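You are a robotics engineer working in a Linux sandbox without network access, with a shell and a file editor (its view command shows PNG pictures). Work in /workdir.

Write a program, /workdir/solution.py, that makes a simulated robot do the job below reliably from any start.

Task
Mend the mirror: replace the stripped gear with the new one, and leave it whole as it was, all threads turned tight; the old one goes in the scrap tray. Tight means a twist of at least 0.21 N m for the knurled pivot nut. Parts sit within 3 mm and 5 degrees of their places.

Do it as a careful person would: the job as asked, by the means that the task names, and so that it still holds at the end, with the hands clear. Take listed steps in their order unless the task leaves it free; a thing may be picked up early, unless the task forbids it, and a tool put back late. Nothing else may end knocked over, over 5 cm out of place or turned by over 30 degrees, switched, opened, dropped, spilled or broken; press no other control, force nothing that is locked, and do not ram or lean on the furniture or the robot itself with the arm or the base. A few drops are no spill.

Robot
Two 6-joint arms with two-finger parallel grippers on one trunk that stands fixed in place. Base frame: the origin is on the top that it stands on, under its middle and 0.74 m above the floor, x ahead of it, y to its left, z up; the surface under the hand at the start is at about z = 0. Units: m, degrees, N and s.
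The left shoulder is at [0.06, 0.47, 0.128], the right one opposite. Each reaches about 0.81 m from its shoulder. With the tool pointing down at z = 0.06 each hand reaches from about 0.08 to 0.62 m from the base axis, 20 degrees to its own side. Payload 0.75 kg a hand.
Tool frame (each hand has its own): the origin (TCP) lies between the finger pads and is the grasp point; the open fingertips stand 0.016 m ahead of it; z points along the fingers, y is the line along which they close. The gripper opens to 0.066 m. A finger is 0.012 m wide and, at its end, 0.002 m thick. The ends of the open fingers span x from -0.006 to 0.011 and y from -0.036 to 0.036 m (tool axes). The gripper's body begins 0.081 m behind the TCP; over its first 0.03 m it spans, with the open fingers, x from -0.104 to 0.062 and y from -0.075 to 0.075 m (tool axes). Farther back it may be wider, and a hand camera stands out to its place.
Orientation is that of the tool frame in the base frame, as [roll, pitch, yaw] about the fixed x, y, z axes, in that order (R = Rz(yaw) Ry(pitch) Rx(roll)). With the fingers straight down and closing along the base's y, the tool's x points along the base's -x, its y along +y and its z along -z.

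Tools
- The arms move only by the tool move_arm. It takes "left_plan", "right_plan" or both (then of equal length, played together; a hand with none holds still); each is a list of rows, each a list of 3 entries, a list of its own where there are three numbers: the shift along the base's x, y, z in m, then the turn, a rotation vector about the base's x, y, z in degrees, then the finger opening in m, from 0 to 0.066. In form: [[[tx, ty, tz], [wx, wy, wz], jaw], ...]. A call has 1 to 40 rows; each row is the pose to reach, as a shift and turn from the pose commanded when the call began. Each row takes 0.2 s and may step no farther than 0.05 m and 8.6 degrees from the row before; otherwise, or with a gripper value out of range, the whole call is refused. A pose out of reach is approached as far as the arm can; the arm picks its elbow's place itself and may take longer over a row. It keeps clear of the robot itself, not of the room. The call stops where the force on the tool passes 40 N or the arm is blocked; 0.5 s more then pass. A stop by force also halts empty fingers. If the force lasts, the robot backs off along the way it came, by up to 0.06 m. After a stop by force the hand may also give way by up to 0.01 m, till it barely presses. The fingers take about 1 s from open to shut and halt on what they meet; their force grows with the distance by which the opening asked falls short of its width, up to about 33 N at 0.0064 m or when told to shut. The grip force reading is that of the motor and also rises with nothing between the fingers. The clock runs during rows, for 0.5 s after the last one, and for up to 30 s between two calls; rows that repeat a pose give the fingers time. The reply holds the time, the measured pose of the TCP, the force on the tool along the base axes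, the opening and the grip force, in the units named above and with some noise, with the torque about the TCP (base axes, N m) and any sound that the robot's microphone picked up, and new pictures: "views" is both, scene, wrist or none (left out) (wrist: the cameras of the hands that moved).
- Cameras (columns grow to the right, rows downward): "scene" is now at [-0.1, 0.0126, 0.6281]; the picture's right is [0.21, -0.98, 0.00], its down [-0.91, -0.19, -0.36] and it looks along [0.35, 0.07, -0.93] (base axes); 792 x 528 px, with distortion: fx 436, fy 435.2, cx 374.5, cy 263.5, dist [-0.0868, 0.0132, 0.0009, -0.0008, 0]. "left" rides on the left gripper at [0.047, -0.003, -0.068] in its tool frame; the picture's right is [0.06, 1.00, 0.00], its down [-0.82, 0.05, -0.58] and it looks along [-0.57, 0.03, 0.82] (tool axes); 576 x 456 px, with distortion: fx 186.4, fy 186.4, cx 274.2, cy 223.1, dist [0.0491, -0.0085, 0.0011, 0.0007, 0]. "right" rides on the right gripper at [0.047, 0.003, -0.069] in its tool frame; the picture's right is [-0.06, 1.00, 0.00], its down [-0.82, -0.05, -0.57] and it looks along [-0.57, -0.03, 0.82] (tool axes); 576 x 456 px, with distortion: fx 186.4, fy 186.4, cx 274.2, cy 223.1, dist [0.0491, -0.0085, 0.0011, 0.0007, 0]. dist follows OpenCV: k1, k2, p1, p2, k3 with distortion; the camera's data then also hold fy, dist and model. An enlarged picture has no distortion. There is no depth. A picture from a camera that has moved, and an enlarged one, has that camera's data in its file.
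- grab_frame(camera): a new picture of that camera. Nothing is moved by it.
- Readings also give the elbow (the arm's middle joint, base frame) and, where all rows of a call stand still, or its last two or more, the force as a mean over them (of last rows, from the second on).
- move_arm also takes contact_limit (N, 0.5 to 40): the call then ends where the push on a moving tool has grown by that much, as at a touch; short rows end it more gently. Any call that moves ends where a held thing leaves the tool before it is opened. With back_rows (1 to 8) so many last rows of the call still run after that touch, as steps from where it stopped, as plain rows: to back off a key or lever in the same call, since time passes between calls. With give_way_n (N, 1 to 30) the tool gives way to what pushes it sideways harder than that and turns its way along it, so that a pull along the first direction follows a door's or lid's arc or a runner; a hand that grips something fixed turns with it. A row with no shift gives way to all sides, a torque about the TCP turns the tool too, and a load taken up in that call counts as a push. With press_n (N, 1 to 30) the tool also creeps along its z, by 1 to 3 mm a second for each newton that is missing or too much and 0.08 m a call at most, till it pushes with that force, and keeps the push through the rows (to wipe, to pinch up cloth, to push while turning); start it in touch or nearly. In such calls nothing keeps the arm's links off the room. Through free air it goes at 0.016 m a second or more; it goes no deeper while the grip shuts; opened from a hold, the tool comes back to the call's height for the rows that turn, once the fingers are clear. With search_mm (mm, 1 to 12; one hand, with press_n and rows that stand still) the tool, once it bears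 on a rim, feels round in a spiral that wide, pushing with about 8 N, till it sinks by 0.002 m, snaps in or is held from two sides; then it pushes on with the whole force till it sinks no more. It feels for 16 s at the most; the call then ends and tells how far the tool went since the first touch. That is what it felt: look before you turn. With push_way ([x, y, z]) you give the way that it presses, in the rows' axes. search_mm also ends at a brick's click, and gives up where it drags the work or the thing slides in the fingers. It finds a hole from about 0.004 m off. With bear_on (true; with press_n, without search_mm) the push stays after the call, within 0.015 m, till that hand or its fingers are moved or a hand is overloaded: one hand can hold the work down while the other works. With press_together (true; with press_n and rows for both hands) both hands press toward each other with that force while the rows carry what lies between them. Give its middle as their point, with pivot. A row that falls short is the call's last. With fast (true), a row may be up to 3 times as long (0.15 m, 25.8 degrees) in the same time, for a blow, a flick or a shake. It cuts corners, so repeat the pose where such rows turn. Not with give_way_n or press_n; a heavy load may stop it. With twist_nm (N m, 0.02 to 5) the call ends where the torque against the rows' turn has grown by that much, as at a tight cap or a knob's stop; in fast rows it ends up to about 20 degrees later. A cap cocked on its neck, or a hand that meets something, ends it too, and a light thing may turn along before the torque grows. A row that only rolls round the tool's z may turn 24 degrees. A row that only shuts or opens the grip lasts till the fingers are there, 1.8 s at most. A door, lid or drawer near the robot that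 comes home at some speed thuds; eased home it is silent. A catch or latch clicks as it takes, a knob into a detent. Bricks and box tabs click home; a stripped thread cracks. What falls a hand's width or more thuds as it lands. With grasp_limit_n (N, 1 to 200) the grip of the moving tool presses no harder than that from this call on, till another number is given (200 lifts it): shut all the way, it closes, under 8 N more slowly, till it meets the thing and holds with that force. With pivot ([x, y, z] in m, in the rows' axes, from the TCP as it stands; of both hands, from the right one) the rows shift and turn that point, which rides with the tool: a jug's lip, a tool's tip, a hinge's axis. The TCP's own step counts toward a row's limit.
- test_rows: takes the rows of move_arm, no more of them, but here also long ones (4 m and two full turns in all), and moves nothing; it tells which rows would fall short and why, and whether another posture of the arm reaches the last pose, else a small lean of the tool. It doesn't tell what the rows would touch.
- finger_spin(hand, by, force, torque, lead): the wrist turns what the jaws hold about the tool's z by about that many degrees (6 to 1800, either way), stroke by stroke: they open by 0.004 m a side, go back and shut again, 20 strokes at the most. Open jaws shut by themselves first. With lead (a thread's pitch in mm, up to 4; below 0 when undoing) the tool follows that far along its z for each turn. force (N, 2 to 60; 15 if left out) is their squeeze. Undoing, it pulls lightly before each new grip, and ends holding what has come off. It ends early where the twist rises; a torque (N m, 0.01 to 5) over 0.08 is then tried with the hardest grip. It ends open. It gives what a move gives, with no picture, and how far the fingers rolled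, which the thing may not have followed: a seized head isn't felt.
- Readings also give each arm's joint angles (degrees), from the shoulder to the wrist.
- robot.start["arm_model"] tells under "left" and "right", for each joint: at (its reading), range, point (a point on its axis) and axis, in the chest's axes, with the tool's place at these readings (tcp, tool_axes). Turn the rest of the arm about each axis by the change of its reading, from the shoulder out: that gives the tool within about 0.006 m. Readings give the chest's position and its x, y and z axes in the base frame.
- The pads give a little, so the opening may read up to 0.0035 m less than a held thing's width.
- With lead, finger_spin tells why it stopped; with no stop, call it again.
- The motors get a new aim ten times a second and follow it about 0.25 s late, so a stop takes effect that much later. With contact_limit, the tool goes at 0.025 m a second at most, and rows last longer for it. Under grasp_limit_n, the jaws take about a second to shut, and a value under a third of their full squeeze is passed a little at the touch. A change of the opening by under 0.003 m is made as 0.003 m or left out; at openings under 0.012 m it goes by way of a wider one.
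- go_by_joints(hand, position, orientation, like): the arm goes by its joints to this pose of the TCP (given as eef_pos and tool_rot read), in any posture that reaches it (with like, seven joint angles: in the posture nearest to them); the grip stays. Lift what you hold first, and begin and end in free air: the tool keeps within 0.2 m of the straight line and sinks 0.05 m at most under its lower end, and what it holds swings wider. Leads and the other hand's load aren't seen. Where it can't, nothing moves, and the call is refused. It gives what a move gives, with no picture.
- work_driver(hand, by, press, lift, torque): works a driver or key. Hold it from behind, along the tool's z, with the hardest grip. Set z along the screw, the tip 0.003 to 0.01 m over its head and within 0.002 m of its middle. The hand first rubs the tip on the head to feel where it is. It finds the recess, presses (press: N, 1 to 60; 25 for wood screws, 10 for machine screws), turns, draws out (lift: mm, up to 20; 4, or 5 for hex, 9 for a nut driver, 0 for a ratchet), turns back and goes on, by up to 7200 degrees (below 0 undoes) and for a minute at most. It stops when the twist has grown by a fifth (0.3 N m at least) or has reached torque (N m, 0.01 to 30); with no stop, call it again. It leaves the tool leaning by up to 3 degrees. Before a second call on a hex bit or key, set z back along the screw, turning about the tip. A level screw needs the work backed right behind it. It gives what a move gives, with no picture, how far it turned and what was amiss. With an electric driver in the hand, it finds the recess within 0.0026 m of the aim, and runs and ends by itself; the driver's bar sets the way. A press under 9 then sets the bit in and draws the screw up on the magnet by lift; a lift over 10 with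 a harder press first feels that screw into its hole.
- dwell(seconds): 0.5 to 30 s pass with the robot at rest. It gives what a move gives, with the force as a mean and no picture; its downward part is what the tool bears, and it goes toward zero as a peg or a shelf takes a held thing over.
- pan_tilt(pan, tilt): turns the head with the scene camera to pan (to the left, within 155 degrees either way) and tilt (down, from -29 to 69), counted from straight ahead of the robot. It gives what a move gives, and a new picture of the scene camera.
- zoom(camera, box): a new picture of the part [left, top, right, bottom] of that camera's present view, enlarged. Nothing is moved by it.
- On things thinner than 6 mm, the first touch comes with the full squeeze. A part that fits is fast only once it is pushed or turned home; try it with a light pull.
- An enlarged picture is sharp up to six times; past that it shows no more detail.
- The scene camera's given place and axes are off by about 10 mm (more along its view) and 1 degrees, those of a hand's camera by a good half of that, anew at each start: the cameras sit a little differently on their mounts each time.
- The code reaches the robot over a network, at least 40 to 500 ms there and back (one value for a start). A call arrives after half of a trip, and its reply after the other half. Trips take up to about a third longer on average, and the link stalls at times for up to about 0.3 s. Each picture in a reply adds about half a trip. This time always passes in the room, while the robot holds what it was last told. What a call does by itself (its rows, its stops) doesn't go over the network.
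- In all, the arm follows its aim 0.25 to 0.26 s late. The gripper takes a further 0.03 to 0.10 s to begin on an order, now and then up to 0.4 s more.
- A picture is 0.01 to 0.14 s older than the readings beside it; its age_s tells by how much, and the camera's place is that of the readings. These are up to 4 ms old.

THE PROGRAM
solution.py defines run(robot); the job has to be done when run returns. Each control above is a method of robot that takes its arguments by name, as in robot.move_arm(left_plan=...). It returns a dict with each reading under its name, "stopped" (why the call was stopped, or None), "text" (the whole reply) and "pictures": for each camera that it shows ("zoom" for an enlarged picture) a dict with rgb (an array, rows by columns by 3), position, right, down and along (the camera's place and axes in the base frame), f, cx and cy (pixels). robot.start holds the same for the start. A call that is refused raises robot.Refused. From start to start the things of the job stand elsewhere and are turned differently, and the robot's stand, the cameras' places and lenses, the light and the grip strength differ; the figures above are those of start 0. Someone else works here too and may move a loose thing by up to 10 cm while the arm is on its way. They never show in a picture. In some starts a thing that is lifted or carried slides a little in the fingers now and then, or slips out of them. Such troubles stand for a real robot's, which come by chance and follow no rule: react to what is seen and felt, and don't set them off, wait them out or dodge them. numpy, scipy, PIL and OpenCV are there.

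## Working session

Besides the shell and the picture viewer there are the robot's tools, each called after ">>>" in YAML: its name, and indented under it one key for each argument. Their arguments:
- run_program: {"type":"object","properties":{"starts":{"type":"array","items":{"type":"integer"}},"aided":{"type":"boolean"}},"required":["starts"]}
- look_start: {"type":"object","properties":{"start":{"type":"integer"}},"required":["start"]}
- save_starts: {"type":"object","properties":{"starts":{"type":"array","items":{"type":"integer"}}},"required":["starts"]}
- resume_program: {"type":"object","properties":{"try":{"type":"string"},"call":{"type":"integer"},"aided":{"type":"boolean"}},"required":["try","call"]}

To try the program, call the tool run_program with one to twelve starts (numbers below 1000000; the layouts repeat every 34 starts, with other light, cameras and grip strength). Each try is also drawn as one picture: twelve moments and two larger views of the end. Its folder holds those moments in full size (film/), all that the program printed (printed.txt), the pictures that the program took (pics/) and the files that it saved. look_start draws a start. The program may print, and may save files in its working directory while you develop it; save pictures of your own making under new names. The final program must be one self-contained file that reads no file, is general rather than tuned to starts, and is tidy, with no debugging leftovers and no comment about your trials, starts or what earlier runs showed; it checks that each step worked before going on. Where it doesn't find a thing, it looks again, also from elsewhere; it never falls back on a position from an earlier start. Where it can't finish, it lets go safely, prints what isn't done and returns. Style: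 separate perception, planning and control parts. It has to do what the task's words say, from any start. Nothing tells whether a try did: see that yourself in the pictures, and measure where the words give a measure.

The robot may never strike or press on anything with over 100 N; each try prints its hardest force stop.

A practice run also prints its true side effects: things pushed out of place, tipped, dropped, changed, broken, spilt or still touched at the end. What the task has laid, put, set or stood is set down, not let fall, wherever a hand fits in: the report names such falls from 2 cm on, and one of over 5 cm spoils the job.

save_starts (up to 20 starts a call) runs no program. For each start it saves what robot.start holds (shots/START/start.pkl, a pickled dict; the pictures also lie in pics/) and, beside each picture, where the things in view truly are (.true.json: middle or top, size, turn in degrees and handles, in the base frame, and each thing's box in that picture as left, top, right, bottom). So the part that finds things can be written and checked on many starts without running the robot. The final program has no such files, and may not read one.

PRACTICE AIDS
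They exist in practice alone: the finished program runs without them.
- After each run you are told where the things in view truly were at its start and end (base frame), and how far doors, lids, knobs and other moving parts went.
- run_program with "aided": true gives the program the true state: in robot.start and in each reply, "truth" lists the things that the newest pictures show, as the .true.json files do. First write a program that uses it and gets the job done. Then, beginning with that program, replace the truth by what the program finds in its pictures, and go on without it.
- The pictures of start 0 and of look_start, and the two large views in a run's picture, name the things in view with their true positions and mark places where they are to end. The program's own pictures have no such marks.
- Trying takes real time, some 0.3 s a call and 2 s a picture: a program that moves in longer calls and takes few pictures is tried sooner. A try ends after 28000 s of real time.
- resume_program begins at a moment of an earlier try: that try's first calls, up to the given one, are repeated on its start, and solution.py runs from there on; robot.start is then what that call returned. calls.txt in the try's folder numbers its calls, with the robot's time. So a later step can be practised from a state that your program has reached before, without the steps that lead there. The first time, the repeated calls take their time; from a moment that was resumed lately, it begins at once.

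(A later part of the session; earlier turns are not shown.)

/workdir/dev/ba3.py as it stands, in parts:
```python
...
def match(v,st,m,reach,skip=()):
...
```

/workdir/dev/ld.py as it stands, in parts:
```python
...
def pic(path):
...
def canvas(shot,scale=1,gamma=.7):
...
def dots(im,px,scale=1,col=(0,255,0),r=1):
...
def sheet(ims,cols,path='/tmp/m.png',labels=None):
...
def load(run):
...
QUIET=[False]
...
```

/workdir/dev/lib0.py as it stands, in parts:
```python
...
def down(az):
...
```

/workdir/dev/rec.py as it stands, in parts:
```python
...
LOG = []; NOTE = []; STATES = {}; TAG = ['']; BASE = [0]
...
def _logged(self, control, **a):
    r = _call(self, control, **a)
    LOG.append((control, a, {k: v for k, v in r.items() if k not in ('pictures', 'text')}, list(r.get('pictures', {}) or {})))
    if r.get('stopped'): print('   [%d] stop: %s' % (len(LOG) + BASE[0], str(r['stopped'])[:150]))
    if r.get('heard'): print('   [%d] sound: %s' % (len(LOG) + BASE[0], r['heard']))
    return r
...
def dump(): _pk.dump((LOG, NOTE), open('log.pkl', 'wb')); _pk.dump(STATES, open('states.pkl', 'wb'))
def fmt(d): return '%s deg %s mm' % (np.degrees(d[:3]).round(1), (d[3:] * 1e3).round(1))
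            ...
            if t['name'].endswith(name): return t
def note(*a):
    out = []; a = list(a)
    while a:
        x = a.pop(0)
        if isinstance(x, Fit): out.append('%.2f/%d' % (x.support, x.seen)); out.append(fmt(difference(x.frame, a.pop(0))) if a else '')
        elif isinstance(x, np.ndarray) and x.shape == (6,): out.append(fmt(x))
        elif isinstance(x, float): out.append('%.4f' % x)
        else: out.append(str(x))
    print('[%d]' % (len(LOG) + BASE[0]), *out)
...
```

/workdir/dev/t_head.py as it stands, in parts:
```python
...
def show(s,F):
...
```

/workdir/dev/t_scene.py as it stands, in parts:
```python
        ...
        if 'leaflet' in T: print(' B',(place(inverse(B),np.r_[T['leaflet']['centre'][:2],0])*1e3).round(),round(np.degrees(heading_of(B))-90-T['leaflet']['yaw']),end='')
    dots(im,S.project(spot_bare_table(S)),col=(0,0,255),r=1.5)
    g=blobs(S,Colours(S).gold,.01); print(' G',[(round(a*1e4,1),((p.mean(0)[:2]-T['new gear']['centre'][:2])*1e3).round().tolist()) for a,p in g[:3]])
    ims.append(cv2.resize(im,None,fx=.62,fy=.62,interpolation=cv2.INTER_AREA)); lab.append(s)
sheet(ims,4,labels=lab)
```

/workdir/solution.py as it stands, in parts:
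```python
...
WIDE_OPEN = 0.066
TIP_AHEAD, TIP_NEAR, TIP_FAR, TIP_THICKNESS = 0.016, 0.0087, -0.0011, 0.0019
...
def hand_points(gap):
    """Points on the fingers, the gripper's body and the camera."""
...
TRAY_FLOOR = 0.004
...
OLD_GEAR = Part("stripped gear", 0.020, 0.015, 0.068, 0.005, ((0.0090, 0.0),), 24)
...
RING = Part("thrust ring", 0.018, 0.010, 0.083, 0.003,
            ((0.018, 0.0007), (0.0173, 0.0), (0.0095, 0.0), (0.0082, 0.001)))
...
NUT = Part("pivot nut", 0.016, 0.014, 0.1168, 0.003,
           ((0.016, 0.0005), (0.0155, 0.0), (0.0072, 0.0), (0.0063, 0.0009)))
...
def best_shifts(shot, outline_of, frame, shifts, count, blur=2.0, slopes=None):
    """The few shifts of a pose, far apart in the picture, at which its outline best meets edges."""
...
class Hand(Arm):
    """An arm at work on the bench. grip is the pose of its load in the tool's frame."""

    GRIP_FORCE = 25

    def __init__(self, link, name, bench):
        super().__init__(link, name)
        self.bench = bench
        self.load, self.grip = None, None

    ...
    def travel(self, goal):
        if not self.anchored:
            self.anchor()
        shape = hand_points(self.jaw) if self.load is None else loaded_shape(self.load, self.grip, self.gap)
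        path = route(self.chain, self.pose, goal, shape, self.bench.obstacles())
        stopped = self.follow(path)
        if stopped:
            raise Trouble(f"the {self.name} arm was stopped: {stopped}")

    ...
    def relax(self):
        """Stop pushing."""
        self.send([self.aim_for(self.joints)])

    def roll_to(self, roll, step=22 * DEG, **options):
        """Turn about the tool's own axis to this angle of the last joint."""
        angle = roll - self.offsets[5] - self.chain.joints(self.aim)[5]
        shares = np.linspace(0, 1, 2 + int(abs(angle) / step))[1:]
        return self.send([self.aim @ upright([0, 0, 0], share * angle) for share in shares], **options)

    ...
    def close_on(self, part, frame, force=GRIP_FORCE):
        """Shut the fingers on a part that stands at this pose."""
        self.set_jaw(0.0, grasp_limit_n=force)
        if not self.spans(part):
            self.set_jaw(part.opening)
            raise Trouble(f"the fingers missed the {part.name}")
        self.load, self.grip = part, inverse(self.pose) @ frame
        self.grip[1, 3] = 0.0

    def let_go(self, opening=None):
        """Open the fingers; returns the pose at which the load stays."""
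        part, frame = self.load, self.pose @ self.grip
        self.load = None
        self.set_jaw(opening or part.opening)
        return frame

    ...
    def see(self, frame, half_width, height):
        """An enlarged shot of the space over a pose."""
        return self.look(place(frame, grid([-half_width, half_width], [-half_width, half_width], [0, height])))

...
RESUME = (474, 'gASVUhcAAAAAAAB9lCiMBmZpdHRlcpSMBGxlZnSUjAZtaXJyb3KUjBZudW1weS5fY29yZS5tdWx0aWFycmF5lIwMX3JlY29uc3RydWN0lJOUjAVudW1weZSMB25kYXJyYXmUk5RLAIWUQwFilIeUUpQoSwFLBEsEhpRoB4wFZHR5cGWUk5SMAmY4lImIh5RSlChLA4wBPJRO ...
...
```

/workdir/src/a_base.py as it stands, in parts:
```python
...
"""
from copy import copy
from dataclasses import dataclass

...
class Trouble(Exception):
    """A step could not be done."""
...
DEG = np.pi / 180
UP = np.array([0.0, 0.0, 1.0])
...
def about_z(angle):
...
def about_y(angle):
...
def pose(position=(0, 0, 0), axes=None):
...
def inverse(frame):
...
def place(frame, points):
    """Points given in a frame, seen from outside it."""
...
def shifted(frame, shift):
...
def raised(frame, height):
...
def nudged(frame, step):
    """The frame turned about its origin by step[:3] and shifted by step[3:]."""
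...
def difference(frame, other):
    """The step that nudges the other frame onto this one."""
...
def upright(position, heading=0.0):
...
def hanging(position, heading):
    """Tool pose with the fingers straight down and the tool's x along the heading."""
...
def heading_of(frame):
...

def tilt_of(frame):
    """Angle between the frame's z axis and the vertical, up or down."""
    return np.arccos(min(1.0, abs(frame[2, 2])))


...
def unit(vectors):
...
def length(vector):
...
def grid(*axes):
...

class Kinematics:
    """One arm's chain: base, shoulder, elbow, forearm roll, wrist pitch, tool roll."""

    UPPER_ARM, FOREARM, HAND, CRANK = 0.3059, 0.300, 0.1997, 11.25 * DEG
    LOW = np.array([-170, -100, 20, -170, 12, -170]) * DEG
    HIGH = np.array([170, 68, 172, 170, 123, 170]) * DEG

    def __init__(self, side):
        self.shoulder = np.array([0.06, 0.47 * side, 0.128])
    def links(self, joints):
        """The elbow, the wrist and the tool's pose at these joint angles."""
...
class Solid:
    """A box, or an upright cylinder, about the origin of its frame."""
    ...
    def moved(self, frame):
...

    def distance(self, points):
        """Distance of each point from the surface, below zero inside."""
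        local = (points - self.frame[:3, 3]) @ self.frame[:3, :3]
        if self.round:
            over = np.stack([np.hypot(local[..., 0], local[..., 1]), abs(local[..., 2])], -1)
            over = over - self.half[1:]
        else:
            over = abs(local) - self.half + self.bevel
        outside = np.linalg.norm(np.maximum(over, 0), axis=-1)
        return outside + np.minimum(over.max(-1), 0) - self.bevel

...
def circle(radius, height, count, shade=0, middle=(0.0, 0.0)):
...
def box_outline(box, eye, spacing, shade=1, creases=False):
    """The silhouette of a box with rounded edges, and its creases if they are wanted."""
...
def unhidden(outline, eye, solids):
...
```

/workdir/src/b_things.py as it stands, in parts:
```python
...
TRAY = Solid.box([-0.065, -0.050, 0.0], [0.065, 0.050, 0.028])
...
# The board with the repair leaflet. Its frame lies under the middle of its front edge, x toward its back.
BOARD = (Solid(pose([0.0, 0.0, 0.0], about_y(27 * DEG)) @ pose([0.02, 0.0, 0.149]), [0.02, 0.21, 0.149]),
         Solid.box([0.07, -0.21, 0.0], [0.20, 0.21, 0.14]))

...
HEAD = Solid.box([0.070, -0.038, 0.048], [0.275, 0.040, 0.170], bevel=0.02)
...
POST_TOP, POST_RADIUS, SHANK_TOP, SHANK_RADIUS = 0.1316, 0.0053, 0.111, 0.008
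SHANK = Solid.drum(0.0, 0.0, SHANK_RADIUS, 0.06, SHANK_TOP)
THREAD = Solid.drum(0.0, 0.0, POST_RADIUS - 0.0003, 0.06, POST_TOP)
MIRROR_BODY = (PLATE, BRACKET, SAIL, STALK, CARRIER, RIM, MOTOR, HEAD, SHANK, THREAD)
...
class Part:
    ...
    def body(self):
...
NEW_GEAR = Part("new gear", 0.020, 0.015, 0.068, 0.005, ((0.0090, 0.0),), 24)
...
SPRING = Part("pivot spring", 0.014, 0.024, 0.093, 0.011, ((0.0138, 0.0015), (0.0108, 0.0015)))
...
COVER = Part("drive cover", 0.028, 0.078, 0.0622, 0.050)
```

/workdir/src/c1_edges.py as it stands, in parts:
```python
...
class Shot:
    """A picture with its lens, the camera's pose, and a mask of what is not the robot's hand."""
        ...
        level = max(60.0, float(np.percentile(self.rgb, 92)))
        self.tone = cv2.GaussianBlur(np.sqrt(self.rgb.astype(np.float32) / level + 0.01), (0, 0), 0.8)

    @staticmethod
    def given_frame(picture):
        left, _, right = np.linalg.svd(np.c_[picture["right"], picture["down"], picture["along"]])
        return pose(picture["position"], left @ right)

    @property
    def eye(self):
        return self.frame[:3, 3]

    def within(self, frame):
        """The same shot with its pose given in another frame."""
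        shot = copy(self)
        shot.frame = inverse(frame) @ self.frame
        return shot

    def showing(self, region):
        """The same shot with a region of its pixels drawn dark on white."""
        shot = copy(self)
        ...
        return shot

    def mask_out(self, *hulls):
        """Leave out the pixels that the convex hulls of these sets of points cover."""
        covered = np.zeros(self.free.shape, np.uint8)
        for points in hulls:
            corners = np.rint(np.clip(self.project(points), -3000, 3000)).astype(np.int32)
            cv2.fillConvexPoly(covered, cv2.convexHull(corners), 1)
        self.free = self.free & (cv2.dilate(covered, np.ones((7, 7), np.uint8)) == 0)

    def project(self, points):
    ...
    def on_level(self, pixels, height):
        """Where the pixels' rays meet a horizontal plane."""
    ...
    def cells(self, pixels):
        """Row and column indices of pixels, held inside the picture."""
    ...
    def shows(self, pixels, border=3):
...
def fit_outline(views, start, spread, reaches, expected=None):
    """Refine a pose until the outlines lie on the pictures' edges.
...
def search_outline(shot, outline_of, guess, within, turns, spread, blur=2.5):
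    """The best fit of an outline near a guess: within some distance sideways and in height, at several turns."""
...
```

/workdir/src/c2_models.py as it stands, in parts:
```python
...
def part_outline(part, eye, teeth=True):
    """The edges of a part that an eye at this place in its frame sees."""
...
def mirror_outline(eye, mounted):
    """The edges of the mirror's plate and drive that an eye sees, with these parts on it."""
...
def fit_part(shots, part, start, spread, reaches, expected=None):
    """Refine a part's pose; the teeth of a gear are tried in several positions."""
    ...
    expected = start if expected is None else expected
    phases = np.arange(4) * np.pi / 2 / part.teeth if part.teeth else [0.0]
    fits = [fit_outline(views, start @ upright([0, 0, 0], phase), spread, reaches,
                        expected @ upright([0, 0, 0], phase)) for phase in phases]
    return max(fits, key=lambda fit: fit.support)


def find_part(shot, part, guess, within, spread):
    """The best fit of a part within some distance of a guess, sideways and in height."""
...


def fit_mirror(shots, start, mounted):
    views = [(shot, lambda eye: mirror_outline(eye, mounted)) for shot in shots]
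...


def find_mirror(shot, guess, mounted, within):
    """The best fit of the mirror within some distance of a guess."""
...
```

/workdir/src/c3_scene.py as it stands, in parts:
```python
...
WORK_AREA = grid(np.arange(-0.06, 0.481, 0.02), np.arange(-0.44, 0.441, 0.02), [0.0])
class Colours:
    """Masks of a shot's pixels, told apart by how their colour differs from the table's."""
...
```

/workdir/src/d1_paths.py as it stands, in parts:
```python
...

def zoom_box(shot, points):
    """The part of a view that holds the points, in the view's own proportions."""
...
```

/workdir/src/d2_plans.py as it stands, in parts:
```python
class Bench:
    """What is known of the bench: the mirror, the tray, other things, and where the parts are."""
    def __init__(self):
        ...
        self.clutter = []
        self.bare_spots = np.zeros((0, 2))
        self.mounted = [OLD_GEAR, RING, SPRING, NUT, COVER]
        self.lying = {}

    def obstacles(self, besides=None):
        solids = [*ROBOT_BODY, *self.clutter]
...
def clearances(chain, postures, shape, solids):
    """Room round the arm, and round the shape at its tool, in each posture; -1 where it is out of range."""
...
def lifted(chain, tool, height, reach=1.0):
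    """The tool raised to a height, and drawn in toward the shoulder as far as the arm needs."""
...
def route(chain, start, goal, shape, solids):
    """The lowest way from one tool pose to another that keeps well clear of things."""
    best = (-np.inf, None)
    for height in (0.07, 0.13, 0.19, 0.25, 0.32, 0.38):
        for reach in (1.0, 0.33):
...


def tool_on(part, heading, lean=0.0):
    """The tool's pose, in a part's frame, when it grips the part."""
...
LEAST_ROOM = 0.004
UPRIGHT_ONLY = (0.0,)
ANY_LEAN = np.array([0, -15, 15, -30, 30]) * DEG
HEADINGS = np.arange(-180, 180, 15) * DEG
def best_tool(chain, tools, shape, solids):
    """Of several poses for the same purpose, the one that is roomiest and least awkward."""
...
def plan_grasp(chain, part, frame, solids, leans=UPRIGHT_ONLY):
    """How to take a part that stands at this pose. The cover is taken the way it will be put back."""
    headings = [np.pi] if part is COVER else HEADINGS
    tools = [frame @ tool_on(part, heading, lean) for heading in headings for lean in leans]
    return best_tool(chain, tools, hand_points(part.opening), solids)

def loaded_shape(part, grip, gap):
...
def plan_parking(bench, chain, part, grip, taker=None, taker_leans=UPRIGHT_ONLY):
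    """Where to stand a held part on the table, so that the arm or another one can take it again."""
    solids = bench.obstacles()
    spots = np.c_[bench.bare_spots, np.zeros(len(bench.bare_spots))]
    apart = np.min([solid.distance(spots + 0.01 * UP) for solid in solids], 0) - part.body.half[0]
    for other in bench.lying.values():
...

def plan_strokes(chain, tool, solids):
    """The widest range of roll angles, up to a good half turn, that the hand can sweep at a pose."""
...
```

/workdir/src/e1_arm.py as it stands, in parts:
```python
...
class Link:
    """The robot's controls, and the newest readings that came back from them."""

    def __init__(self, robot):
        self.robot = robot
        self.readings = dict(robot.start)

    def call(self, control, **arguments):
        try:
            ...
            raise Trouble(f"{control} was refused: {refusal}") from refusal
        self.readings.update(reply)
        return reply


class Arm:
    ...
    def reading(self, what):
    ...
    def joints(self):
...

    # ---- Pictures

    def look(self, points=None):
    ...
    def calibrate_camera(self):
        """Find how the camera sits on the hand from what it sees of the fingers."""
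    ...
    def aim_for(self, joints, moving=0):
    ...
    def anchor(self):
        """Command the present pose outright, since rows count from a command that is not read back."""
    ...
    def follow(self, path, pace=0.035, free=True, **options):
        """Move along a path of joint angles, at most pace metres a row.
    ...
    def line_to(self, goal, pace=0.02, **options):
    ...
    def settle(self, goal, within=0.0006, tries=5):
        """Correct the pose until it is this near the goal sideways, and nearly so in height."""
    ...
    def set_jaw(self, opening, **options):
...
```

```bash
cd /workdir/dev; cat > t_col2.py <<'E'
from ld import *
ims=[]
for f in ('010_start0/pics/099_scene','011_start0/pics/205_scene','010_start0/pics/101_left','011_start0/pics/142_left'):
    S=Shot(pic('../runs/'+f)); C=Colours(S)
    px=S.project(WORK_AREA[WORK_AREA[:,0]<.3]); px=px[S.shows(px)]
    L=np.log(cv2.GaussianBlur(S.rgb.astype(np.float32),(0,0),1)+8); sm=L[S.cells(px)]; sm=sm[sm.sum(1)>=np.median(sm.sum(1))]; R=L-np.median(sm,0)
    rb,v=R[...,0]-R[...,2],R.mean(2)
    cm=lambda a,k:cv2.applyColorMap(np.clip(128+a*k,0,255).astype(np.uint8),cv2.COLORMAP_TURBO)[:,:,::-1]
    m=np.zeros_like(S.rgb); m[C.table]=(90,90,90); m[C.green]=(0,255,0); m[C.gold]=(255,200,0); m[C.red]=(255,0,0); m[C.blue]=(0,0,255)
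    ims+=[cv2.resize(i,None,fx=.62,fy=.62,interpolation=cv2.INTER_AREA) for i in(canvas(S),cm(rb,300),cm(v,200),m)]
sheet(ims,4)
E
python3 t_col2.py
```

```text
(no output)
```

View /tmp/m.png

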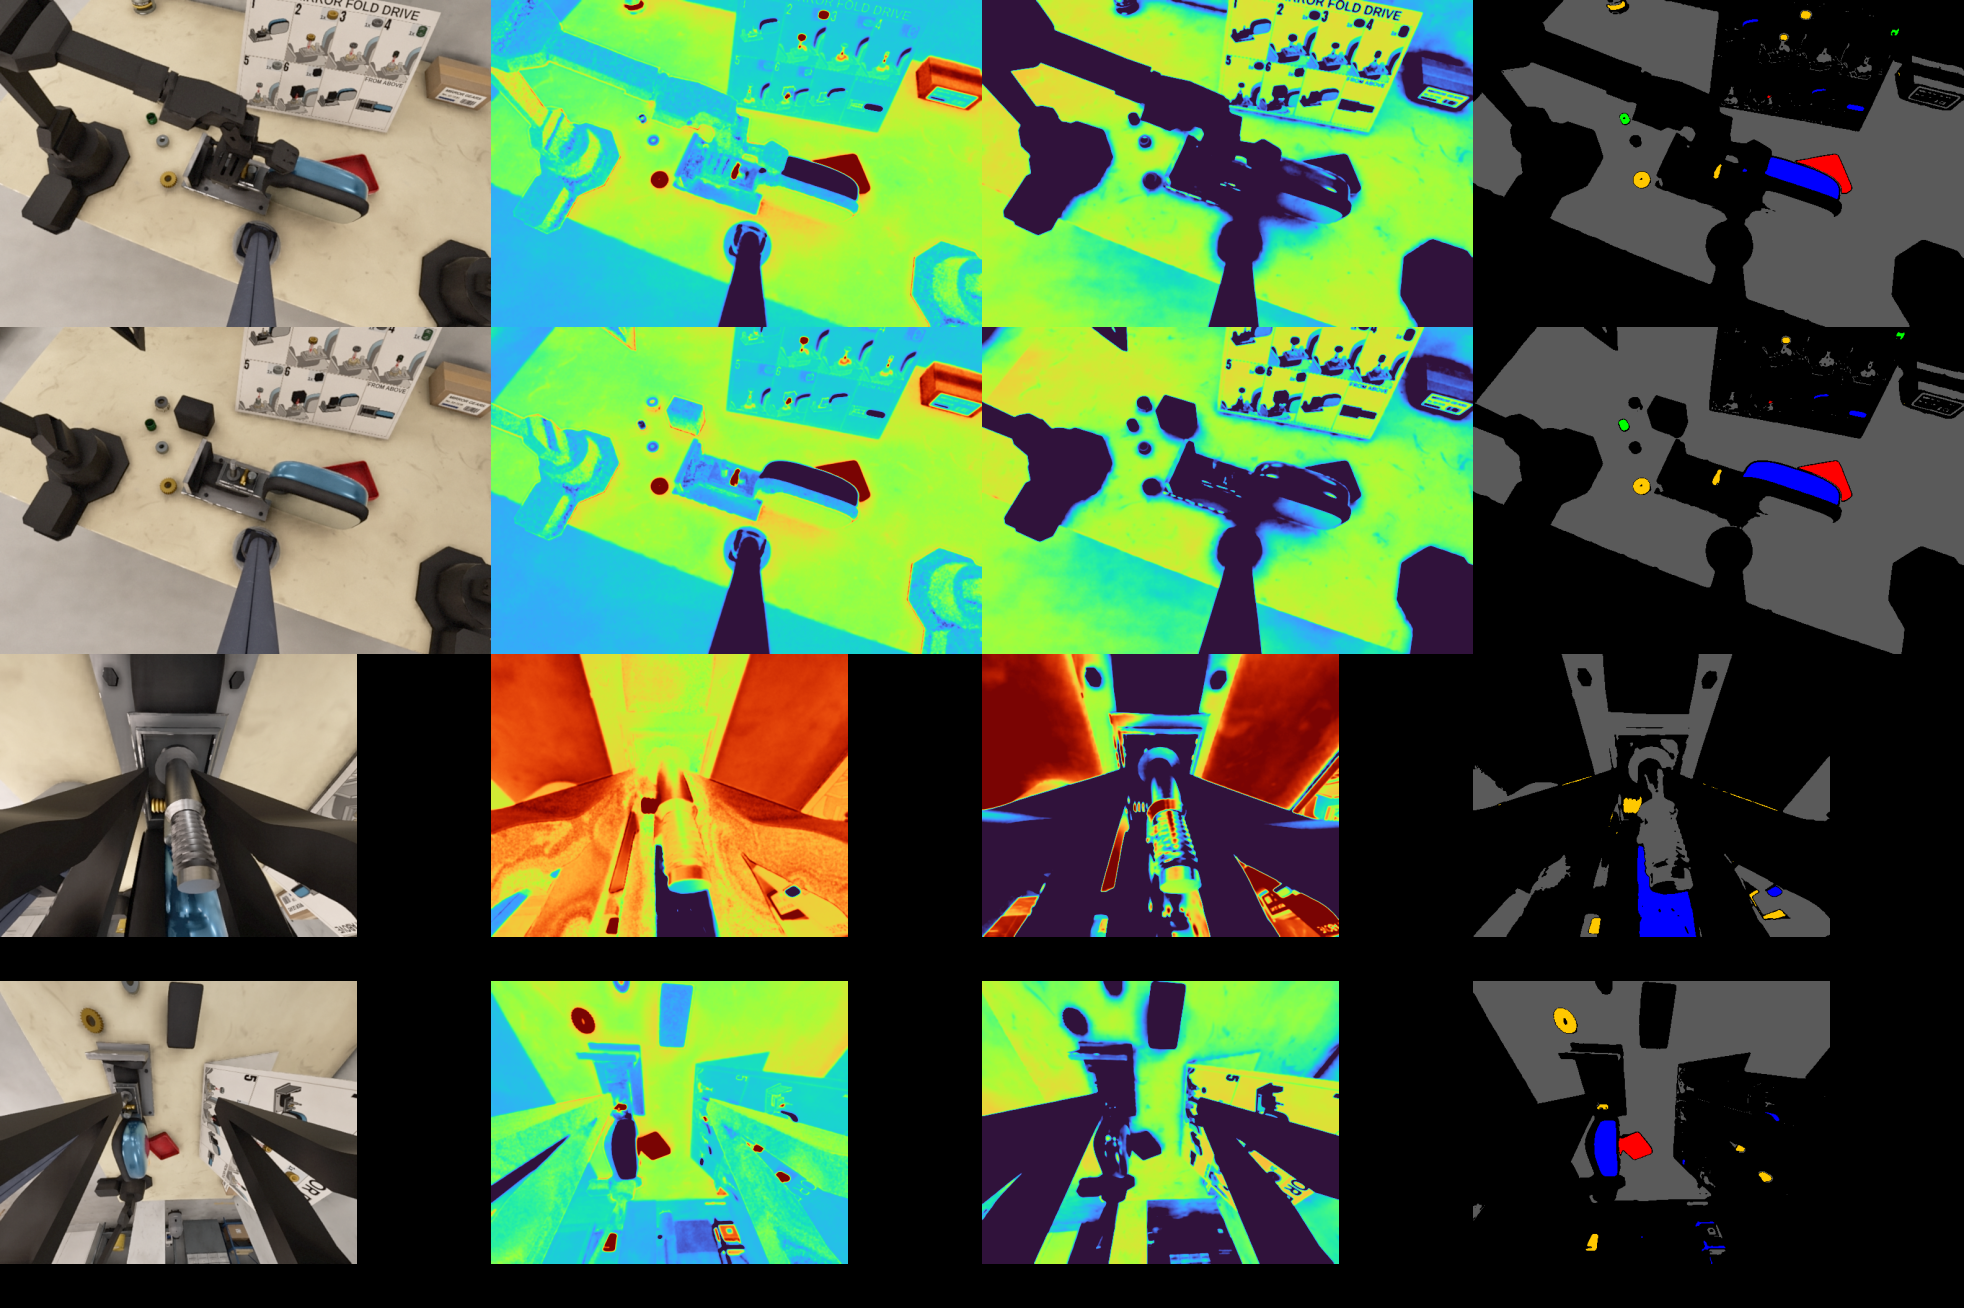

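```bash
cd /workdir && cp -r src /tmp/src_old && cat > src/c3_scene.py <<'E'


# ---- The bench as a whole ------------------------------------------------------------

WORK_AREA = grid(np.arange(-0.06, 0.481, 0.02), np.arange(-0.44, 0.441, 0.02), [0.0])


class Colours:
    """Masks of a wide view's pixels, told apart by how their colour differs from the table's."""

    def __init__(self, shot):
        logs = np.log(cv2.GaussianBlur(shot.rgb.astype(np.float32), (0, 0), 1.0) + 8)
        pixels = shot.project(WORK_AREA[WORK_AREA[:, 0] < 0.3])
        pixels = pixels[shot.shows(pixels)]
        samples = logs[shot.cells(pixels)] if len(pixels) > 30 else logs.reshape(-1, 3)
        samples = samples[samples.sum(1) >= np.median(samples.sum(1))]
        red, green, blue = np.moveaxis(logs - np.median(samples, 0), 2, 0)
        warmth, light = red - blue, (red + green + blue) / 3
        shadowed = cv2.morphologyEx(light, cv2.MORPH_BLACKHAT, np.ones((9, 9))) > 0.22
        self.table = (warmth > -0.11) & (warmth < 0.25) & (light > -0.75) & ~shadowed
        self.print = (cv2.dilate(((warmth < -0.11) & (light > -0.35)).astype(np.uint8), np.ones((5, 5))) > 0) & shadowed
        self.blue = (red - green < -0.3) & (blue > green)
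        self.red = red - green > 0.7
        self.gold = (warmth > 0.45) & (green - blue > 1.2 * (red - green))
        self.green = (green - red > 0.3) & (green - blue > 0.05)


def blobs(shot, mask, height):
    """The patches of a mask near the work area, largest first, each as its area and its points on a level."""
    labels, _ = ndimage.label(mask & shot.free)
    found = []
    for index, box in enumerate(ndimage.find_objects(labels), 1):
        rows, columns = np.nonzero(labels[box] == index)
        if len(rows) >= 6:
            pixels = np.c_[columns + box[1].start, rows + box[0].start]
            points = shot.on_level(pixels[::1 + len(rows) // 500], height)
            way = points.mean(0) - shot.eye
            area = len(rows) * (way @ shot.frame[:3, 2]) ** 3 / abs(way[2]) / shot.focal.prod()
            if np.all(abs(points.mean(0) - WORK_AREA.mean(0)) < [0.42, 0.62, 1.0]):
                found.append((float(area), points))
    return sorted(found, key=lambda blob: -blob[0])


def best_match(shot, places, headings, probes):
    """Of many poses on the table, the one at which sets of a thing's points best lie on their masks.

    probes gives, for a pose, the pairs of points and mask. Returns the share that match, and the pose.
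    """
    best = (0.0, None)
    for heading in headings:
        shares = []
        for points, mask in probes(upright(places.mean(0), heading)):
            pixels = shot.project(places[:, None] + points @ about_z(heading).T)
            shown = shot.shows(pixels)
            shares.append((mask[shot.cells(pixels)] & shown).sum(1) / (shown.sum(1) + 2))
        shares = np.mean(shares, 0)
        if shares.max() > best[0]:
            best = (float(shares.max()), upright(places[shares.argmax()], heading))
    return best


def spot_mirror(shot, mounted):
    """The mirror's pose in a wide view, found by way of its blue head; None if it does not show."""
    fits = []
    for area, points in blobs(shot, Colours(shot).blue, 0.14)[:2]:
        long_way = np.linalg.svd(points - points.mean(0), full_matrices=False)[2][0]
        for way in (long_way, -long_way) if area > 0.002 else ():
            guess = upright(points.mean(0) * [1, 1, 0] - 0.17 * way, np.arctan2(way[1], way[0]))
            fits.append(find_mirror(shot, guess, mounted, 0.012))
    best = max(fits, key=lambda fit: fit.support, default=None)
    note("spot mirror", [round(f.support, 2) for f in fits])
    return levelled(best.frame) if best and best.support > 0.45 else None


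def spot_tray(shot, mirror):
    """The red tray's pose, or None. The mirror's head is left out, since it reflects the tray."""
    red, shot = Colours(shot).red, shot.without([HEAD.moved(mirror)])

    def probes(frame):
        eye = place(inverse(frame), shot.eye)
        return [(box_outline(Solid(TRAY.frame, TRAY.half + [margin, margin, 0]), eye, 0.007)[:, :3], mask)
                for margin, mask in ((-0.014, red), (-0.006, red), (0.004, ~red), (0.012, ~red))]

    patches = [points for area, points in blobs(shot, red, 0.02) if area > 0.001]
    if not patches:
        return None
    across = np.arange(-0.056, 0.057, 0.008)
    _, frame = best_match(shot, patches[0].mean(0) * [1, 1, 0] + grid(across, across, [0.0]),
                          np.arange(0, 180, 10) * DEG, probes)
    share, frame = best_match(shot, frame[:3, 3] + grid(across, across, [0.0]) / 4,
                              heading_of(frame) + np.arange(-9, 10, 3) * DEG, probes)
    note("spot tray", share)
    return frame if share > 0.75 else None


def spot_board(shot, mirror):
    """The pose of the leaflet's board beside the mirror, or None: a printed sheet with table round its foot."""
    colours = Colours(shot)
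    sheet = (cv2.dilate(colours.print.astype(np.uint8), np.ones((35, 35))) > 0) & ~colours.table
    across, heights = np.linspace(-0.2, 0.2, 9), [0.01, 0.05, 0.1, 0.15]
    inside = grid([0.0], across, heights) @ about_y(-BOARD_LEAN)
    outside = np.vstack([grid([0.0], [-0.225, 0.225], heights) @ about_y(-BOARD_LEAN), grid([-0.015], across, [0.0])])
    matches = []
    for side in (-1, 1):
        places = place(mirror, grid(np.arange(-0.35, 0.351, 0.01), side * np.arange(0.08, 0.5, 0.01), [0.0]))
        matches.append(best_match(shot, places, heading_of(mirror) + side * np.arange(60, 121, 4) * DEG,
                                  lambda frame: [(inside, sheet), (outside, colours.table)]))
    share, frame = max(matches, key=lambda match: match[0])
    note("spot board", [round(m[0], 2) for m in matches])
    return frame if share > 0.65 else None


def spot_bare_table(shot):
    """For each place of the work area: whether the shot shows all round it, and whether that is bare table."""
    table = cv2.morphologyEx(Colours(shot).table.astype(np.uint8), cv2.MORPH_CLOSE, np.ones((3, 3))) > 0
    around = np.vstack([circle(radius, 0.0, 14)[:, :3] for radius in (0.008, 0.020, 0.032)])
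    pixels = shot.project(WORK_AREA[:, None] + around)
    return shot.shows(pixels).all(1), table[shot.cells(pixels)].all(1)


def spot_likely_places(shot, part, solids):
    """Places, likeliest first, where a wide view shows something like a part apart from the known solids."""
    colours = Colours(shot)
    strange = cv2.morphologyEx((~colours.table).astype(np.uint8), cv2.MORPH_CLOSE, np.ones((7, 7))) > 0
    mask = {NEW_GEAR: colours.gold, SPRING: colours.green}.get(part, strange)
    size = 4 * part.body.half[0] * part.body.half[1]
    found = [(abs(np.log(area / size)) + np.ptp(points, axis=0).max() / np.sqrt(area), points.mean(0))
             for area, points in blobs(shot.without(solids), mask, part.height / 2) if 0.08 < area / size < 4]
    return [upright(middle * [1, 1, 0]) for _, middle in sorted(found, key=lambda blob: blob[0])]
E
python3 - <<'E'
p='src/c1_edges.py'; s=open(p).read()
a=s.index('    def showing(self'); b=s.index('    def mask_out')
s=s[:a]+'''    def without(self, solids):
        """The same shot with these solids left out."""
        shot = copy(self)
        shot.mask_out(*(solid.corners for solid in solids))
        return shot

'''+s[b:]
s=s.replace('''        for points in hulls:
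            corners = np.rint(np.clip(self.project(points), -3000, 3000)).astype(np.int32)
            cv2.fillConvexPoly(covered, cv2.convexHull(corners), 1)
''','''        for points in hulls:
            if ((points - self.eye) @ self.frame[:3, 2]).min() > 0.005:
                corners = np.rint(np.clip(self.project(points), -3000, 3000)).astype(np.int32)
                cv2.fillConvexPoly(covered, cv2.convexHull(corners), 1)
''')
open(p,'w').write(s)

p='src/a_base.py'; s=open(p).read()
s=s.replace('''def tilt_of(frame):''','''def levelled(frame):
    """The frame stood upright on the table."""
    return upright(frame[:3, 3] * [1, 1, 0], heading_of(frame))


def tilt_of(frame):''')
s=s.replace('''    def distance(self, points):''','''    @property
    def corners(self):
        """Points whose convex hull is the solid."""
        if self.round:
            ends = [circle(self.half[0], height, 16)[:, :3] for height in (-self.half[2], self.half[2])]
            return place(self.frame, np.vstack(ends))
        core = grid(*np.c_[self.bevel - self.half, self.half - self.bevel])
        return place(self.frame, rounded(core, self.bevel))

    def distance(self, points):''')
s=s.replace('''class Kinematics:''','''def rounded(points, radius):
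    """Points on a ball round each of these points."""
    return (np.asarray(points)[:, None] + radius * unit(grid(*[[-1.0, 0.0, 1.0]] * 3))).reshape(-1, 3)


class Kinematics:''')
open(p,'w').write(s)

p='src/b_things.py'; s=open(p).read()
s=s.replace('''BOARD = (Solid(pose([0.0, 0.0, 0.0], about_y(27 * DEG)) @ pose([0.02, 0.0, 0.149]), [0.02, 0.21, 0.149]),
         Solid.box([0.07, -0.21, 0.0], [0.20, 0.21, 0.14]))''','''BOARD_LEAN = 27 * DEG
BOARD = (Solid.box([-0.008, -0.22, 0.0], [0.04, 0.22, 0.305]).moved(pose(axes=about_y(BOARD_LEAN))),
         Solid.box([0.07, -0.22, 0.0], [0.20, 0.22, 0.14]))''')
open(p,'w').write(s)

p='src/c2_models.py'; s=open(p).read()
a=s.index('def find_part'); b=s.index('def fit_mirror')
s=s[:a]+'''def find_part(shot, part, guess, within):
    """The best fit of a part that stands on the table within some distance of a guess."""
    turns = np.arange(-75, 91, 15) * DEG if part is COVER else [0.0]
    spread = [0.02, 0.02, 0.1, 0.02, 0.02, 0.008]
    fit = search_outline(shot, lambda eye: part_outline(part, eye, teeth=False), guess, (within, 0.008), turns, spread)
    return fit_part([shot], part, fit.frame, spread, (6, 4, 3, 2, 2))


def height_on_post(shot, mirror, part):
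    """How high a part sits on the post, going by the edges of its top; None if it does not show there."""
    def top_outline(eye, height):
        outline = part_outline(part, eye)
        post = [solid.moved(pose([0, 0, -height])) for solid in (SHANK, THREAD)]
        return outline if part is COVER else unhidden(outline[outline[:, 2] > part.height - 0.002], eye, post)

    spread = [0.03] * 3 + [0.003] * 3 if part is COVER else [0.005, 0.005, 0.1, 0.0007, 0.0007, 0.002]
    best = (0.0, None)
    for height in np.arange(part.seat, POST_TOP + 0.001, 0.003):
        for phase in part.phases:
            start = mirror @ raised(part.mounted, height - part.seat) @ upright([0, 0, 0], phase)
            fit = fit_outline([(shot, lambda eye: top_outline(eye, height))], start, spread, (8, 5, 3, 2, 2))
            found = inverse(mirror) @ fit.frame
            if length((found - part.mounted)[:2, 3]) < 0.004:
                best = max(best, (fit.support * min(1.0, fit.seen / 40), found[2, 3]), key=lambda pair: pair[0])
    note("on post", part.name, best[0], best[1] and round(1e3 * (best[1] - part.seat), 1))
    return best[1] if best[0] > 0.52 else None


'''+s[b:]
s=s.replace('''    phases = np.arange(4) * np.pi / 2 / part.teeth if part.teeth else [0.0]
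''','').replace("for phase in phases]","for phase in part.phases]")
a=s.index('def find_mirror')
s=s[:a]+'''def find_mirror(shot, guess, mounted, tilt):
    """The best fit of the mirror within a few centimetres of a guess, which may be tilted by some angle."""
    return search_outline(shot, lambda eye: mirror_outline(eye, mounted), guess, (0.05, 0.02),
                          np.array([-6, -3, 0, 3, 6]) * DEG, [tilt, tilt, 0.03] + [0.015] * 3)
'''
open(p,'w').write(s)
p='src/b_things.py'; s=open(p).read()
s=s.replace('''    @property
    def opening(self):''','''    @property
    def phases(self):
        """The turns at which its outline has to be tried."""
        return np.arange(4) * np.pi / 2 / self.teeth if self.teeth else [0.0]

    @property
    def opening(self):''')
open(p,'w').write(s)
E
cd dev && python3 - <<'E'
s=open('t_scene.py').read()
s=s.replace("dots(im,S.project(spot_bare_table(S)),col=(0,0,255),r=1.5)","sh,ba=spot_bare_table(S); dots(im,S.project(WORK_AREA[sh&ba]),col=(0,0,255),r=1.5)")
a=s.index("    g=blobs"); b=s.index("    ims.append")
s=s[:a]+"    g=spot_likely_places(S,NEW_GEAR,[x.moved(M) for x in MIRROR_BODY]+([] if B is None else [x.moved(B) for x in BOARD])); print(' G',[((p[:2,3]-T['new gear']['centre'][:2])*1e3).round().tolist() for p in g[:3]])\n"+s[b:]
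open('t_scene.py','w').write(s)
E
python3 t_scene.py $(seq 0 19)
```

```text
0   spot mirror [0.09, 0.7]   spot tray 0.9428   spot board [0.47, 0.89] 2.0s
    M [0.   0.   0.34] deg [-0.   5.6  0. ] mm T [13. -3.] -1 G [[4.0, 12.0]]
1   spot mirror [0.8, 0.16]   spot tray 0.9326   spot board [0.46, 0.92] 1.8s
    M [ 0.    0.   -0.96] deg [17.   3.4 -0. ] mm T [17.  2.] 0 B [70.  2.  0.] 1 G [[19.0, 2.0]]
2   spot mirror [0.22, 0.79]   spot tray 0.9495   spot board [0.46, 0.88] 1.7s
    M [0.   0.   0.28] deg [-9.3 12.9 -0. ] mm T [-15.  21.] -1 B [ 94. -15.   0.] 3 G [[-11.0, 12.0], [567.0, 337.0]]
3   spot mirror [0.82, 0.11]   spot tray 0.9485   spot board [0.45, 0.87] 1.9s
    M [0.   0.   0.06] deg [ 1.5 -8.1 -0. ] mm T [ -5. -10.] 4 G [[-3.0, -12.0]]
4   spot mirror [0.15, 0.82]   spot tray 0.9370   spot board [0.48, 0.92] 1.9s
    M [0.  0.  0.3] deg [-9.4  9.3 -0. ] mm T [-10.  13.] 0 G [[-12.0, 5.0], [568.0, 354.0]]
5   spot mirror [0.17, 0.82]   spot tray 0.9664   spot board [0.42, 0.78] 1.7s
    M [0.   0.   0.98] deg [12.6  8.7 -0. ] mm T [ 8. 13.] 2 G [[15.0, 7.0]]
6   spot mirror [0.86, 0.36]   spot tray 0.9524   spot board [0.42, 0.8] 1.7s
    M [ 0.    0.   -0.17] deg [ -3.5 -17.1  -0. ] mm T [ -6. -17.] 1 G [[-5.0, -19.0]]
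7   spot mirror [0.82, 0.18]   spot tray 0.9691   spot board [0.46, 0.88] 1.7s
    M [0.   0.   0.33] deg [ 1.2  6.  -0. ] mm T [ 3. 10.] 0 B [117.   5.   0.] -2 G [[-4.0, -1.0]]
8   spot mirror [0.8, 0.27]   spot tray 0.9579   spot board [0.45, 0.88] 1.7s
    M [0.   0.   0.19] deg [ 3.5 -0.6 -0. ] mm T [-3. -1.] -1 B [95.  4.  0.] 3 G [[0.0, -6.0]]
9   spot mirror [0.59, 0.27]   spot tray 0.9680   spot board [0.46, 0.89] 1.7s
    M [ 0.  0. -1.] deg [ 0.5  2.9 -0. ] mm T [-3.  8.] 0 B [93. -1.  0.] 4 G [[-1.0, 5.0]]
10   spot mirror [0.8, 0.21]   spot tray 0.9593   spot board [0.44, 0.8] 2.1s
    M [ 0.   0.  -0.9] deg [ 2.4  7.6 -0. ] mm T [2. 2.] -2 G [[-1.0, 10.0]]
11   spot mirror [0.86, 0.15]   spot tray 0.9727   spot board [0.42, 0.73] 1.6s
    M [ 0.   0.  -0.4] deg [ 0.7 -4.   0. ] mm T [2. 3.] -2 G [[14.0, -8.0]]
12   spot mirror [0.3, 0.78]   spot tray 0.9727   spot board [0.5, 0.91] 2.0s
    M [ 0.    0.   -0.04] deg [-11.1  11.9   0. ] mm T [-2.  7.] 1 B [ 91. -20.   0.] -1 G [[-9.0, 16.0]]
13   spot mirror [0.26, 0.87]   spot tray 0.9608   spot board [0.46, 0.91] 1.8s
    M [ 0.    0.   -1.17] deg [-10.2  -3.5   0. ] mm T [-10. -17.] -2 B [100.   5.   0.] -4 G [[-3.0, 5.0]]
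14   spot mirror [0.85, 0.2]   spot tray 0.9713   spot board [0.44, 0.75] 1.7s
    M [0.   0.   0.02] deg [-6.6 -6.9 -0. ] mm T [-9. -6.] -2 G []
15   spot mirror [0.57, 0.21]   spot tray 0.9629   spot board [0.46, 0.88] 1.6s
    M [0.  0.  0.6] deg [24.   7.7 -0. ] mm T [20. 11.] 0 B [ 67. -11.   0.] -2 G [[17.0, 21.0]]
16   spot mirror [0.92, 0.16]   spot tray 0.9727   spot board [0.41, 0.64] 1.9s
    M [ 0.    0.   -0.49] deg [ 4.5  7.9 -0. ] mm T [6. 8.] -2 G [[-3.0, 12.0]]
17   spot mirror [0.84, 0.18]   spot tray 0.9727   spot board [0.42, 0.73] 1.9s
    M [ 0.    0.   -0.43] deg [ 7.5 -4.8  0. ] mm T [14.  6.] -3 G [[18.0, -18.0]]
18   spot mirror [0.76, 0.17]   spot tray 0.9678   spot board [0.45, 0.92] 1.5s
    M [ 0.    0.   -0.09] deg [ 6.  -0.7  0. ] mm T [10. -6.] -2 B [80.  7.  0.] 7 G [[9.0, 4.0]]
19   spot mirror [0.3, 0.82]   spot tray 0.9727   spot board [0.39, 0.76] 1.7s
    M [ 0.    0.   -0.61] deg [ 7.5 -5.9  0. ] mm T [17. -3.] -4 G [[28.0, -23.0]]
```

```bash
cd /workdir && python3 - <<'E'
p='src/d2_plans.py'; s=open(p).read()
s=s.replace("self.bare_spots = np.zeros((0, 2))","self.bare = np.zeros(len(WORK_AREA), bool)")
s=s.replace("    spots = np.c_[bench.bare_spots, np.zeros(len(bench.bare_spots))]\n","    spots = WORK_AREA[bench.bare]\n")
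s=s.replace("for height in (0.07, 0.13, 0.19, 0.25, 0.32, 0.38):","for height in (0.13, 0.19, 0.25, 0.32, 0.38):")
s=s.replace('''    """How to take a part that stands at this pose. The cover is taken the way it will be put back."""
    headings = [np.pi] if part is COVER else HEADINGS
''','''    """How to take a part that stands at this pose. Upright, the cover is taken the way it goes back on."""
    headings = HEADINGS if part is not COVER else [np.pi] if leans is UPRIGHT_ONLY else [0.0, np.pi]
''')
s=s.replace('''def plan_strokes(''','''def plan_scrapping(bench, chain, part, grip):
    """How to lay a held part in the tray: level and in the middle, where there is room for that."""
    shape, solids = loaded_shape(part, grip, part.opening), bench.obstacles()
    spots = sorted(grid([-0.030, -0.015, 0.0, 0.015, 0.030], [-0.015, 0.0, 0.015], [TRAY_FLOOR]), key=length)
    best = None
    for lean in ANY_LEAN:
        held = pose(axes=about_y(lean)) @ upright([0, 0, 0], -heading_of(inverse(grip))) @ inverse(grip)
        for spot in place(bench.tray, spots) + part.radius * abs(np.sin(lean)) * UP:
            choice = best_tool(chain, [upright(spot, heading) @ held for heading in HEADINGS], shape, solids)
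            if best is None or choice.room > best.room + 0.002:
                best = choice
            if best.room > 0.015:
                return best.tool
    if best.room < LEAST_ROOM:
        raise Trouble("there is no room for the hand over the tray")
    return best.tool


def plan_strokes(''')
open(p,'w').write(s.rstrip()+'\n')

p='src/e1_arm.py'; s=open(p).read()
s=s.replace('''    """The robot's controls, and the newest readings that came back from them."""''','''    """The robot's controls, with the newest readings and the sounds that came back from them."""''')
s=s.replace('''        self.readings = dict(robot.start)
''','''        self.readings = dict(robot.start)
        self.sounds = ""
''')
s=s.replace('''        self.readings.update(reply)
''','''        self.readings.update(reply)
        self.sounds += str(reply.get("heard") or "")
''')
s=s.replace('''    # ---- Pictures
''','''    @property
    def twist(self):
        """The torque on the tool about the vertical; it is above zero against tightening a nut."""
        return float(self.reading("ft_torque")[2])

    # ---- Pictures
''')
open(p,'w').write(s)
E
cat > src/e2_hand.py <<'E'


class Hand(Arm):
    """An arm at work on the bench. grip is the pose of its load in the tool's frame."""

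    FULL_GRIP = 200
    TOUCH, FIRM = 9.0, 16.0

    def __init__(self, link, name, bench):
        super().__init__(link, name)
        self.bench, self.partner = bench, None
        self.load, self.grip = None, None
        self.resting, self.calibrated = False, False

    @property
    def shape(self):
        return hand_points(self.jaw) if self.load is None else loaded_shape(self.load, self.grip, self.gap)

    @property
    def hulls(self):
        """Sets of points that enclose the arm's links, the hand and its load."""
        elbow, wrist, tool = self.chain.links(self.joints)
        spine = [self.chain.shoulder, elbow, wrist, place(tool, [0, 0, -0.12])]
        return [rounded(ends, 0.06) for ends in zip(spine, spine[1:])] + [rounded(place(tool, self.shape), 0.012)]

    # ---- Moving

    def send(self, aims, **options):
        stopped = super().send(aims, **options)
        if self.load is not None and not self.spans(self.load):
            part = self.load
            self.bench.dropped_at = self.let_go()
            raise Trouble(f"the {part.name} slipped from the fingers")
        return stopped

    def travel(self, goal, to_rest=False):
        """Go to a pose by a clear way, once the other arm is out of the way."""
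        if not to_rest:
            self.partner.rest()
        if not self.anchored:
            self.anchor()
        self.resting = False
        stopped = self.follow(route(self.chain, self.pose, goal, self.shape, self.bench.obstacles()))
        if stopped:
            raise Trouble(f"the {self.name} arm was stopped: {stopped}")
        self.resting = to_rest

    def rest(self):
        if not self.resting:
            self.travel(hanging(self.chain.shoulder + [0.2, 0.0, 0.14], np.pi), to_rest=True)

    def rise(self, height, pace=0.012):
        self.line_to(lifted(self.chain, self.pose, self.pose[2, 3] + height), pace)

    def lower_to(self, goal):
        """Aim down at a pose; returns how far above it the tool stays."""
        self.line_to(goal, 0.006, free=False)
        return self.pose[2, 3] - goal[2, 3]

    def feel_down(self, goal, hardness=TOUCH):
        """Go down toward a pose in short steps until something bears the tool; returns the height left.

        Bearing shows as a rise of the push, and of the height by which the soft arm trails its aim.
        """
        left, strains = self.pose[2, 3] - goal[2, 3], [6.0]
        for aim in np.linspace(left, 0.0, 2 + int(max(0.0, left) / 0.0026))[1:]:
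            lag = self.lower_to(raised(goal, aim))
            strain = self.push + 1500 * lag
            note("feel", round(1e3 * aim, 1), round(1e3 * lag, 1), self.push, quiet=True)
            if strain > np.median(strains) + hardness:
                break
            strains.append(strain)
        return self.pose[2, 3] - goal[2, 3]

    def relax(self):
        """Stop pushing."""
        self.send([self.aim_for(self.joints)])

    def roll_by(self, angle):
        """Turn about the tool's own axis, clockwise as seen from the wrist."""
        shares = np.linspace(0, 1, 2 + int(abs(angle) / (22 * DEG)))[1:]
        self.send([self.aim @ upright([0, 0, 0], share * angle) for share in shares])

    def roll_to(self, roll):
        """Turn about the tool's own axis to this angle of the last joint."""
        self.roll_by(roll - self.offsets[5] - self.chain.joints(self.aim)[5])

    def steady_twist(self, readings=4):
        twists = []
        for _ in range(readings):
            self.link.call("dwell", seconds=0.5)
            twists.append(self.twist)
        return float(np.mean(twists))

    # ---- Holding

    def spans(self, part):
        return -0.0055 < self.gap - 2 * part.radius < 0.0012

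    def close_on(self, part, frame, force=FULL_GRIP):
        """Shut the fingers on a part that stands at this pose."""
        self.set_jaw(0.0, grasp_limit_n=force)
        if not self.spans(part):
            self.set_jaw(part.opening)
            raise Trouble(f"the fingers missed the {part.name}")
        self.load, self.grip = part, inverse(self.pose) @ frame
        self.grip[1, 3] = 0.0

    def let_go(self, opening=None):
        """Open the fingers; returns the pose at which the load stays."""
        part, frame = self.load, self.pose @ self.grip
        self.load = None
        self.set_jaw(opening or part.opening)
        return frame

    # ---- Seeing

    def look(self, points=None, past_load=False):
        shot = super().look(points)
        if past_load and self.load is not None:
            shot.mask_out(place(self.pose @ self.grip, self.load.points))
        return shot

    def see(self, frame, half_width, height):
        """An enlarged shot of the space over a pose."""
        return self.look(place(frame, space_over(half_width, height)), past_load=True)

    def see_load(self):
        """Measure how the load sits in the fingers; returns whether it could be made out."""
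        part = self.load
        shot = self.look(place(self.pose @ self.grip, 1.2 * part.points)).within(self.pose)
        fit = fit_held(shot, part, self.grip)
        note("load", part.name, fit, self.grip)
        if fit.support > 0.5:
            self.grip = fit.frame
        return fit.support > 0.5

    def level_by(self, seen, known, sideways):
        """Work out the joints' offsets from a thing as just seen, whose place is known to within some distance."""
        read, in_tool = self.joints - self.offsets, inverse(self.pose) @ seen
        doubt = np.array([0.1 * DEG, 0.1 * DEG, 1.2 * DEG, sideways, sideways, 0.0005])

        def misses(offsets):
            frame = self.chain.tool(read + offsets) @ in_tool
            return np.r_[difference(frame, known) / doubt, offsets / (1.2 * DEG)]

        self.offsets = least_squares(misses, self.offsets).x
        note("offsets", np.degrees(self.offsets).round(1).tolist())
        return self.pose @ in_tool
E
python3 - <<'E'
p='/workdir/src/c2_models.py'; s=open(p).read()
s=s.replace('''def height_on_post(''','''def fit_held(shot, part, grip):
    """A held part's pose, from a shot given in the tool's frame; between the pads it may slide and swing."""
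    spread = [0.012, 0.05, 0.05, 0.004, 0.0005, 0.004]
    fit = fit_part([shot], part, grip, spread, (12, 8, 6, 4, 3, 2))
    slides = grid(np.arange(-0.008, 0.0081, 0.0005), [0.0], np.arange(-0.008, 0.0081, 0.001))
    for swing in np.array([0, -8, 8, -16, 16]) * DEG:
        if fit.support > 0.62:
            break
        swung = nudged(grip, np.array([0, swing, 0, 0, 0, 0]))
        for _, start in best_shifts(shot, lambda eye: part_outline(part, eye, teeth=False), swung, slides, 2, 3.0):
            other = fit_part([shot], part, start, spread, (8, 6, 4, 3, 2))
            fit = other if other.support > fit.support + 0.04 else fit
    return fit


def height_on_post(''')
open(p,'w').write(s)
p='/workdir/src/d1_paths.py'; s=open(p).read()
s=s.replace('''def zoom_box(''','''def space_over(half_width, height):
    return grid([-half_width, half_width], [-half_width, half_width], [0.0, height])


def zoom_box(''')
open(p,'w').write(s.rstrip()+'\n')
p='/workdir/src/d2_plans.py'; s=open(p).read()
s=s.replace("        self.lying = {}\n","        self.lying = {}\n        self.dropped_at = None\n")
open(p,'w').write('\n\n'+s.lstrip('\n'))
E
rm src/f_job.py
cat > src/f1_lookout.py <<'E'


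# ======================================================================================
# The job
# ======================================================================================

class Lookout:
    """Keeps what is known of the bench up to date, with the head's camera and the hands' cameras."""

    TILT = 69

    def __init__(self, link, bench, hands):
        self.link, self.bench, self.hands = link, bench, hands

    def overview(self, pan=0, tilt=TILT):
        shot = Shot(self.link.call("pan_tilt", pan=pan, tilt=tilt)["pictures"]["scene"])
        for hand in self.hands:
            shot.mask_out(*hand.hulls)
        return shot

    def survey(self):
        """Find the mirror and what stands round it."""
        bench = self.bench
        for pan, tilt in ((0, self.TILT), (30, 62), (-30, 62), (0, 50)):
            shot = self.overview(pan, tilt)
            bench.mirror = spot_mirror(shot, bench.mounted)
            if bench.mirror is not None:
                board = spot_board(shot, bench.mirror)
                bench.clutter = [] if board is None else [solid.moved(board) for solid in BOARD]
                self.look_round(shot)
                return
        raise Trouble("the mirror is not to be seen")

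    def look_round(self, shot=None):
        """See afresh where the table is bare and where the tray stands."""
        bench, shot = self.bench, shot or self.overview()
        shown, bare = spot_bare_table(shot)
        bench.bare = np.where(shown, bare, bench.bare)
        self.note_tray(shot)

    def note_tray(self, shot):
        tray = spot_tray(shot, self.bench.mirror)
        if tray is not None:
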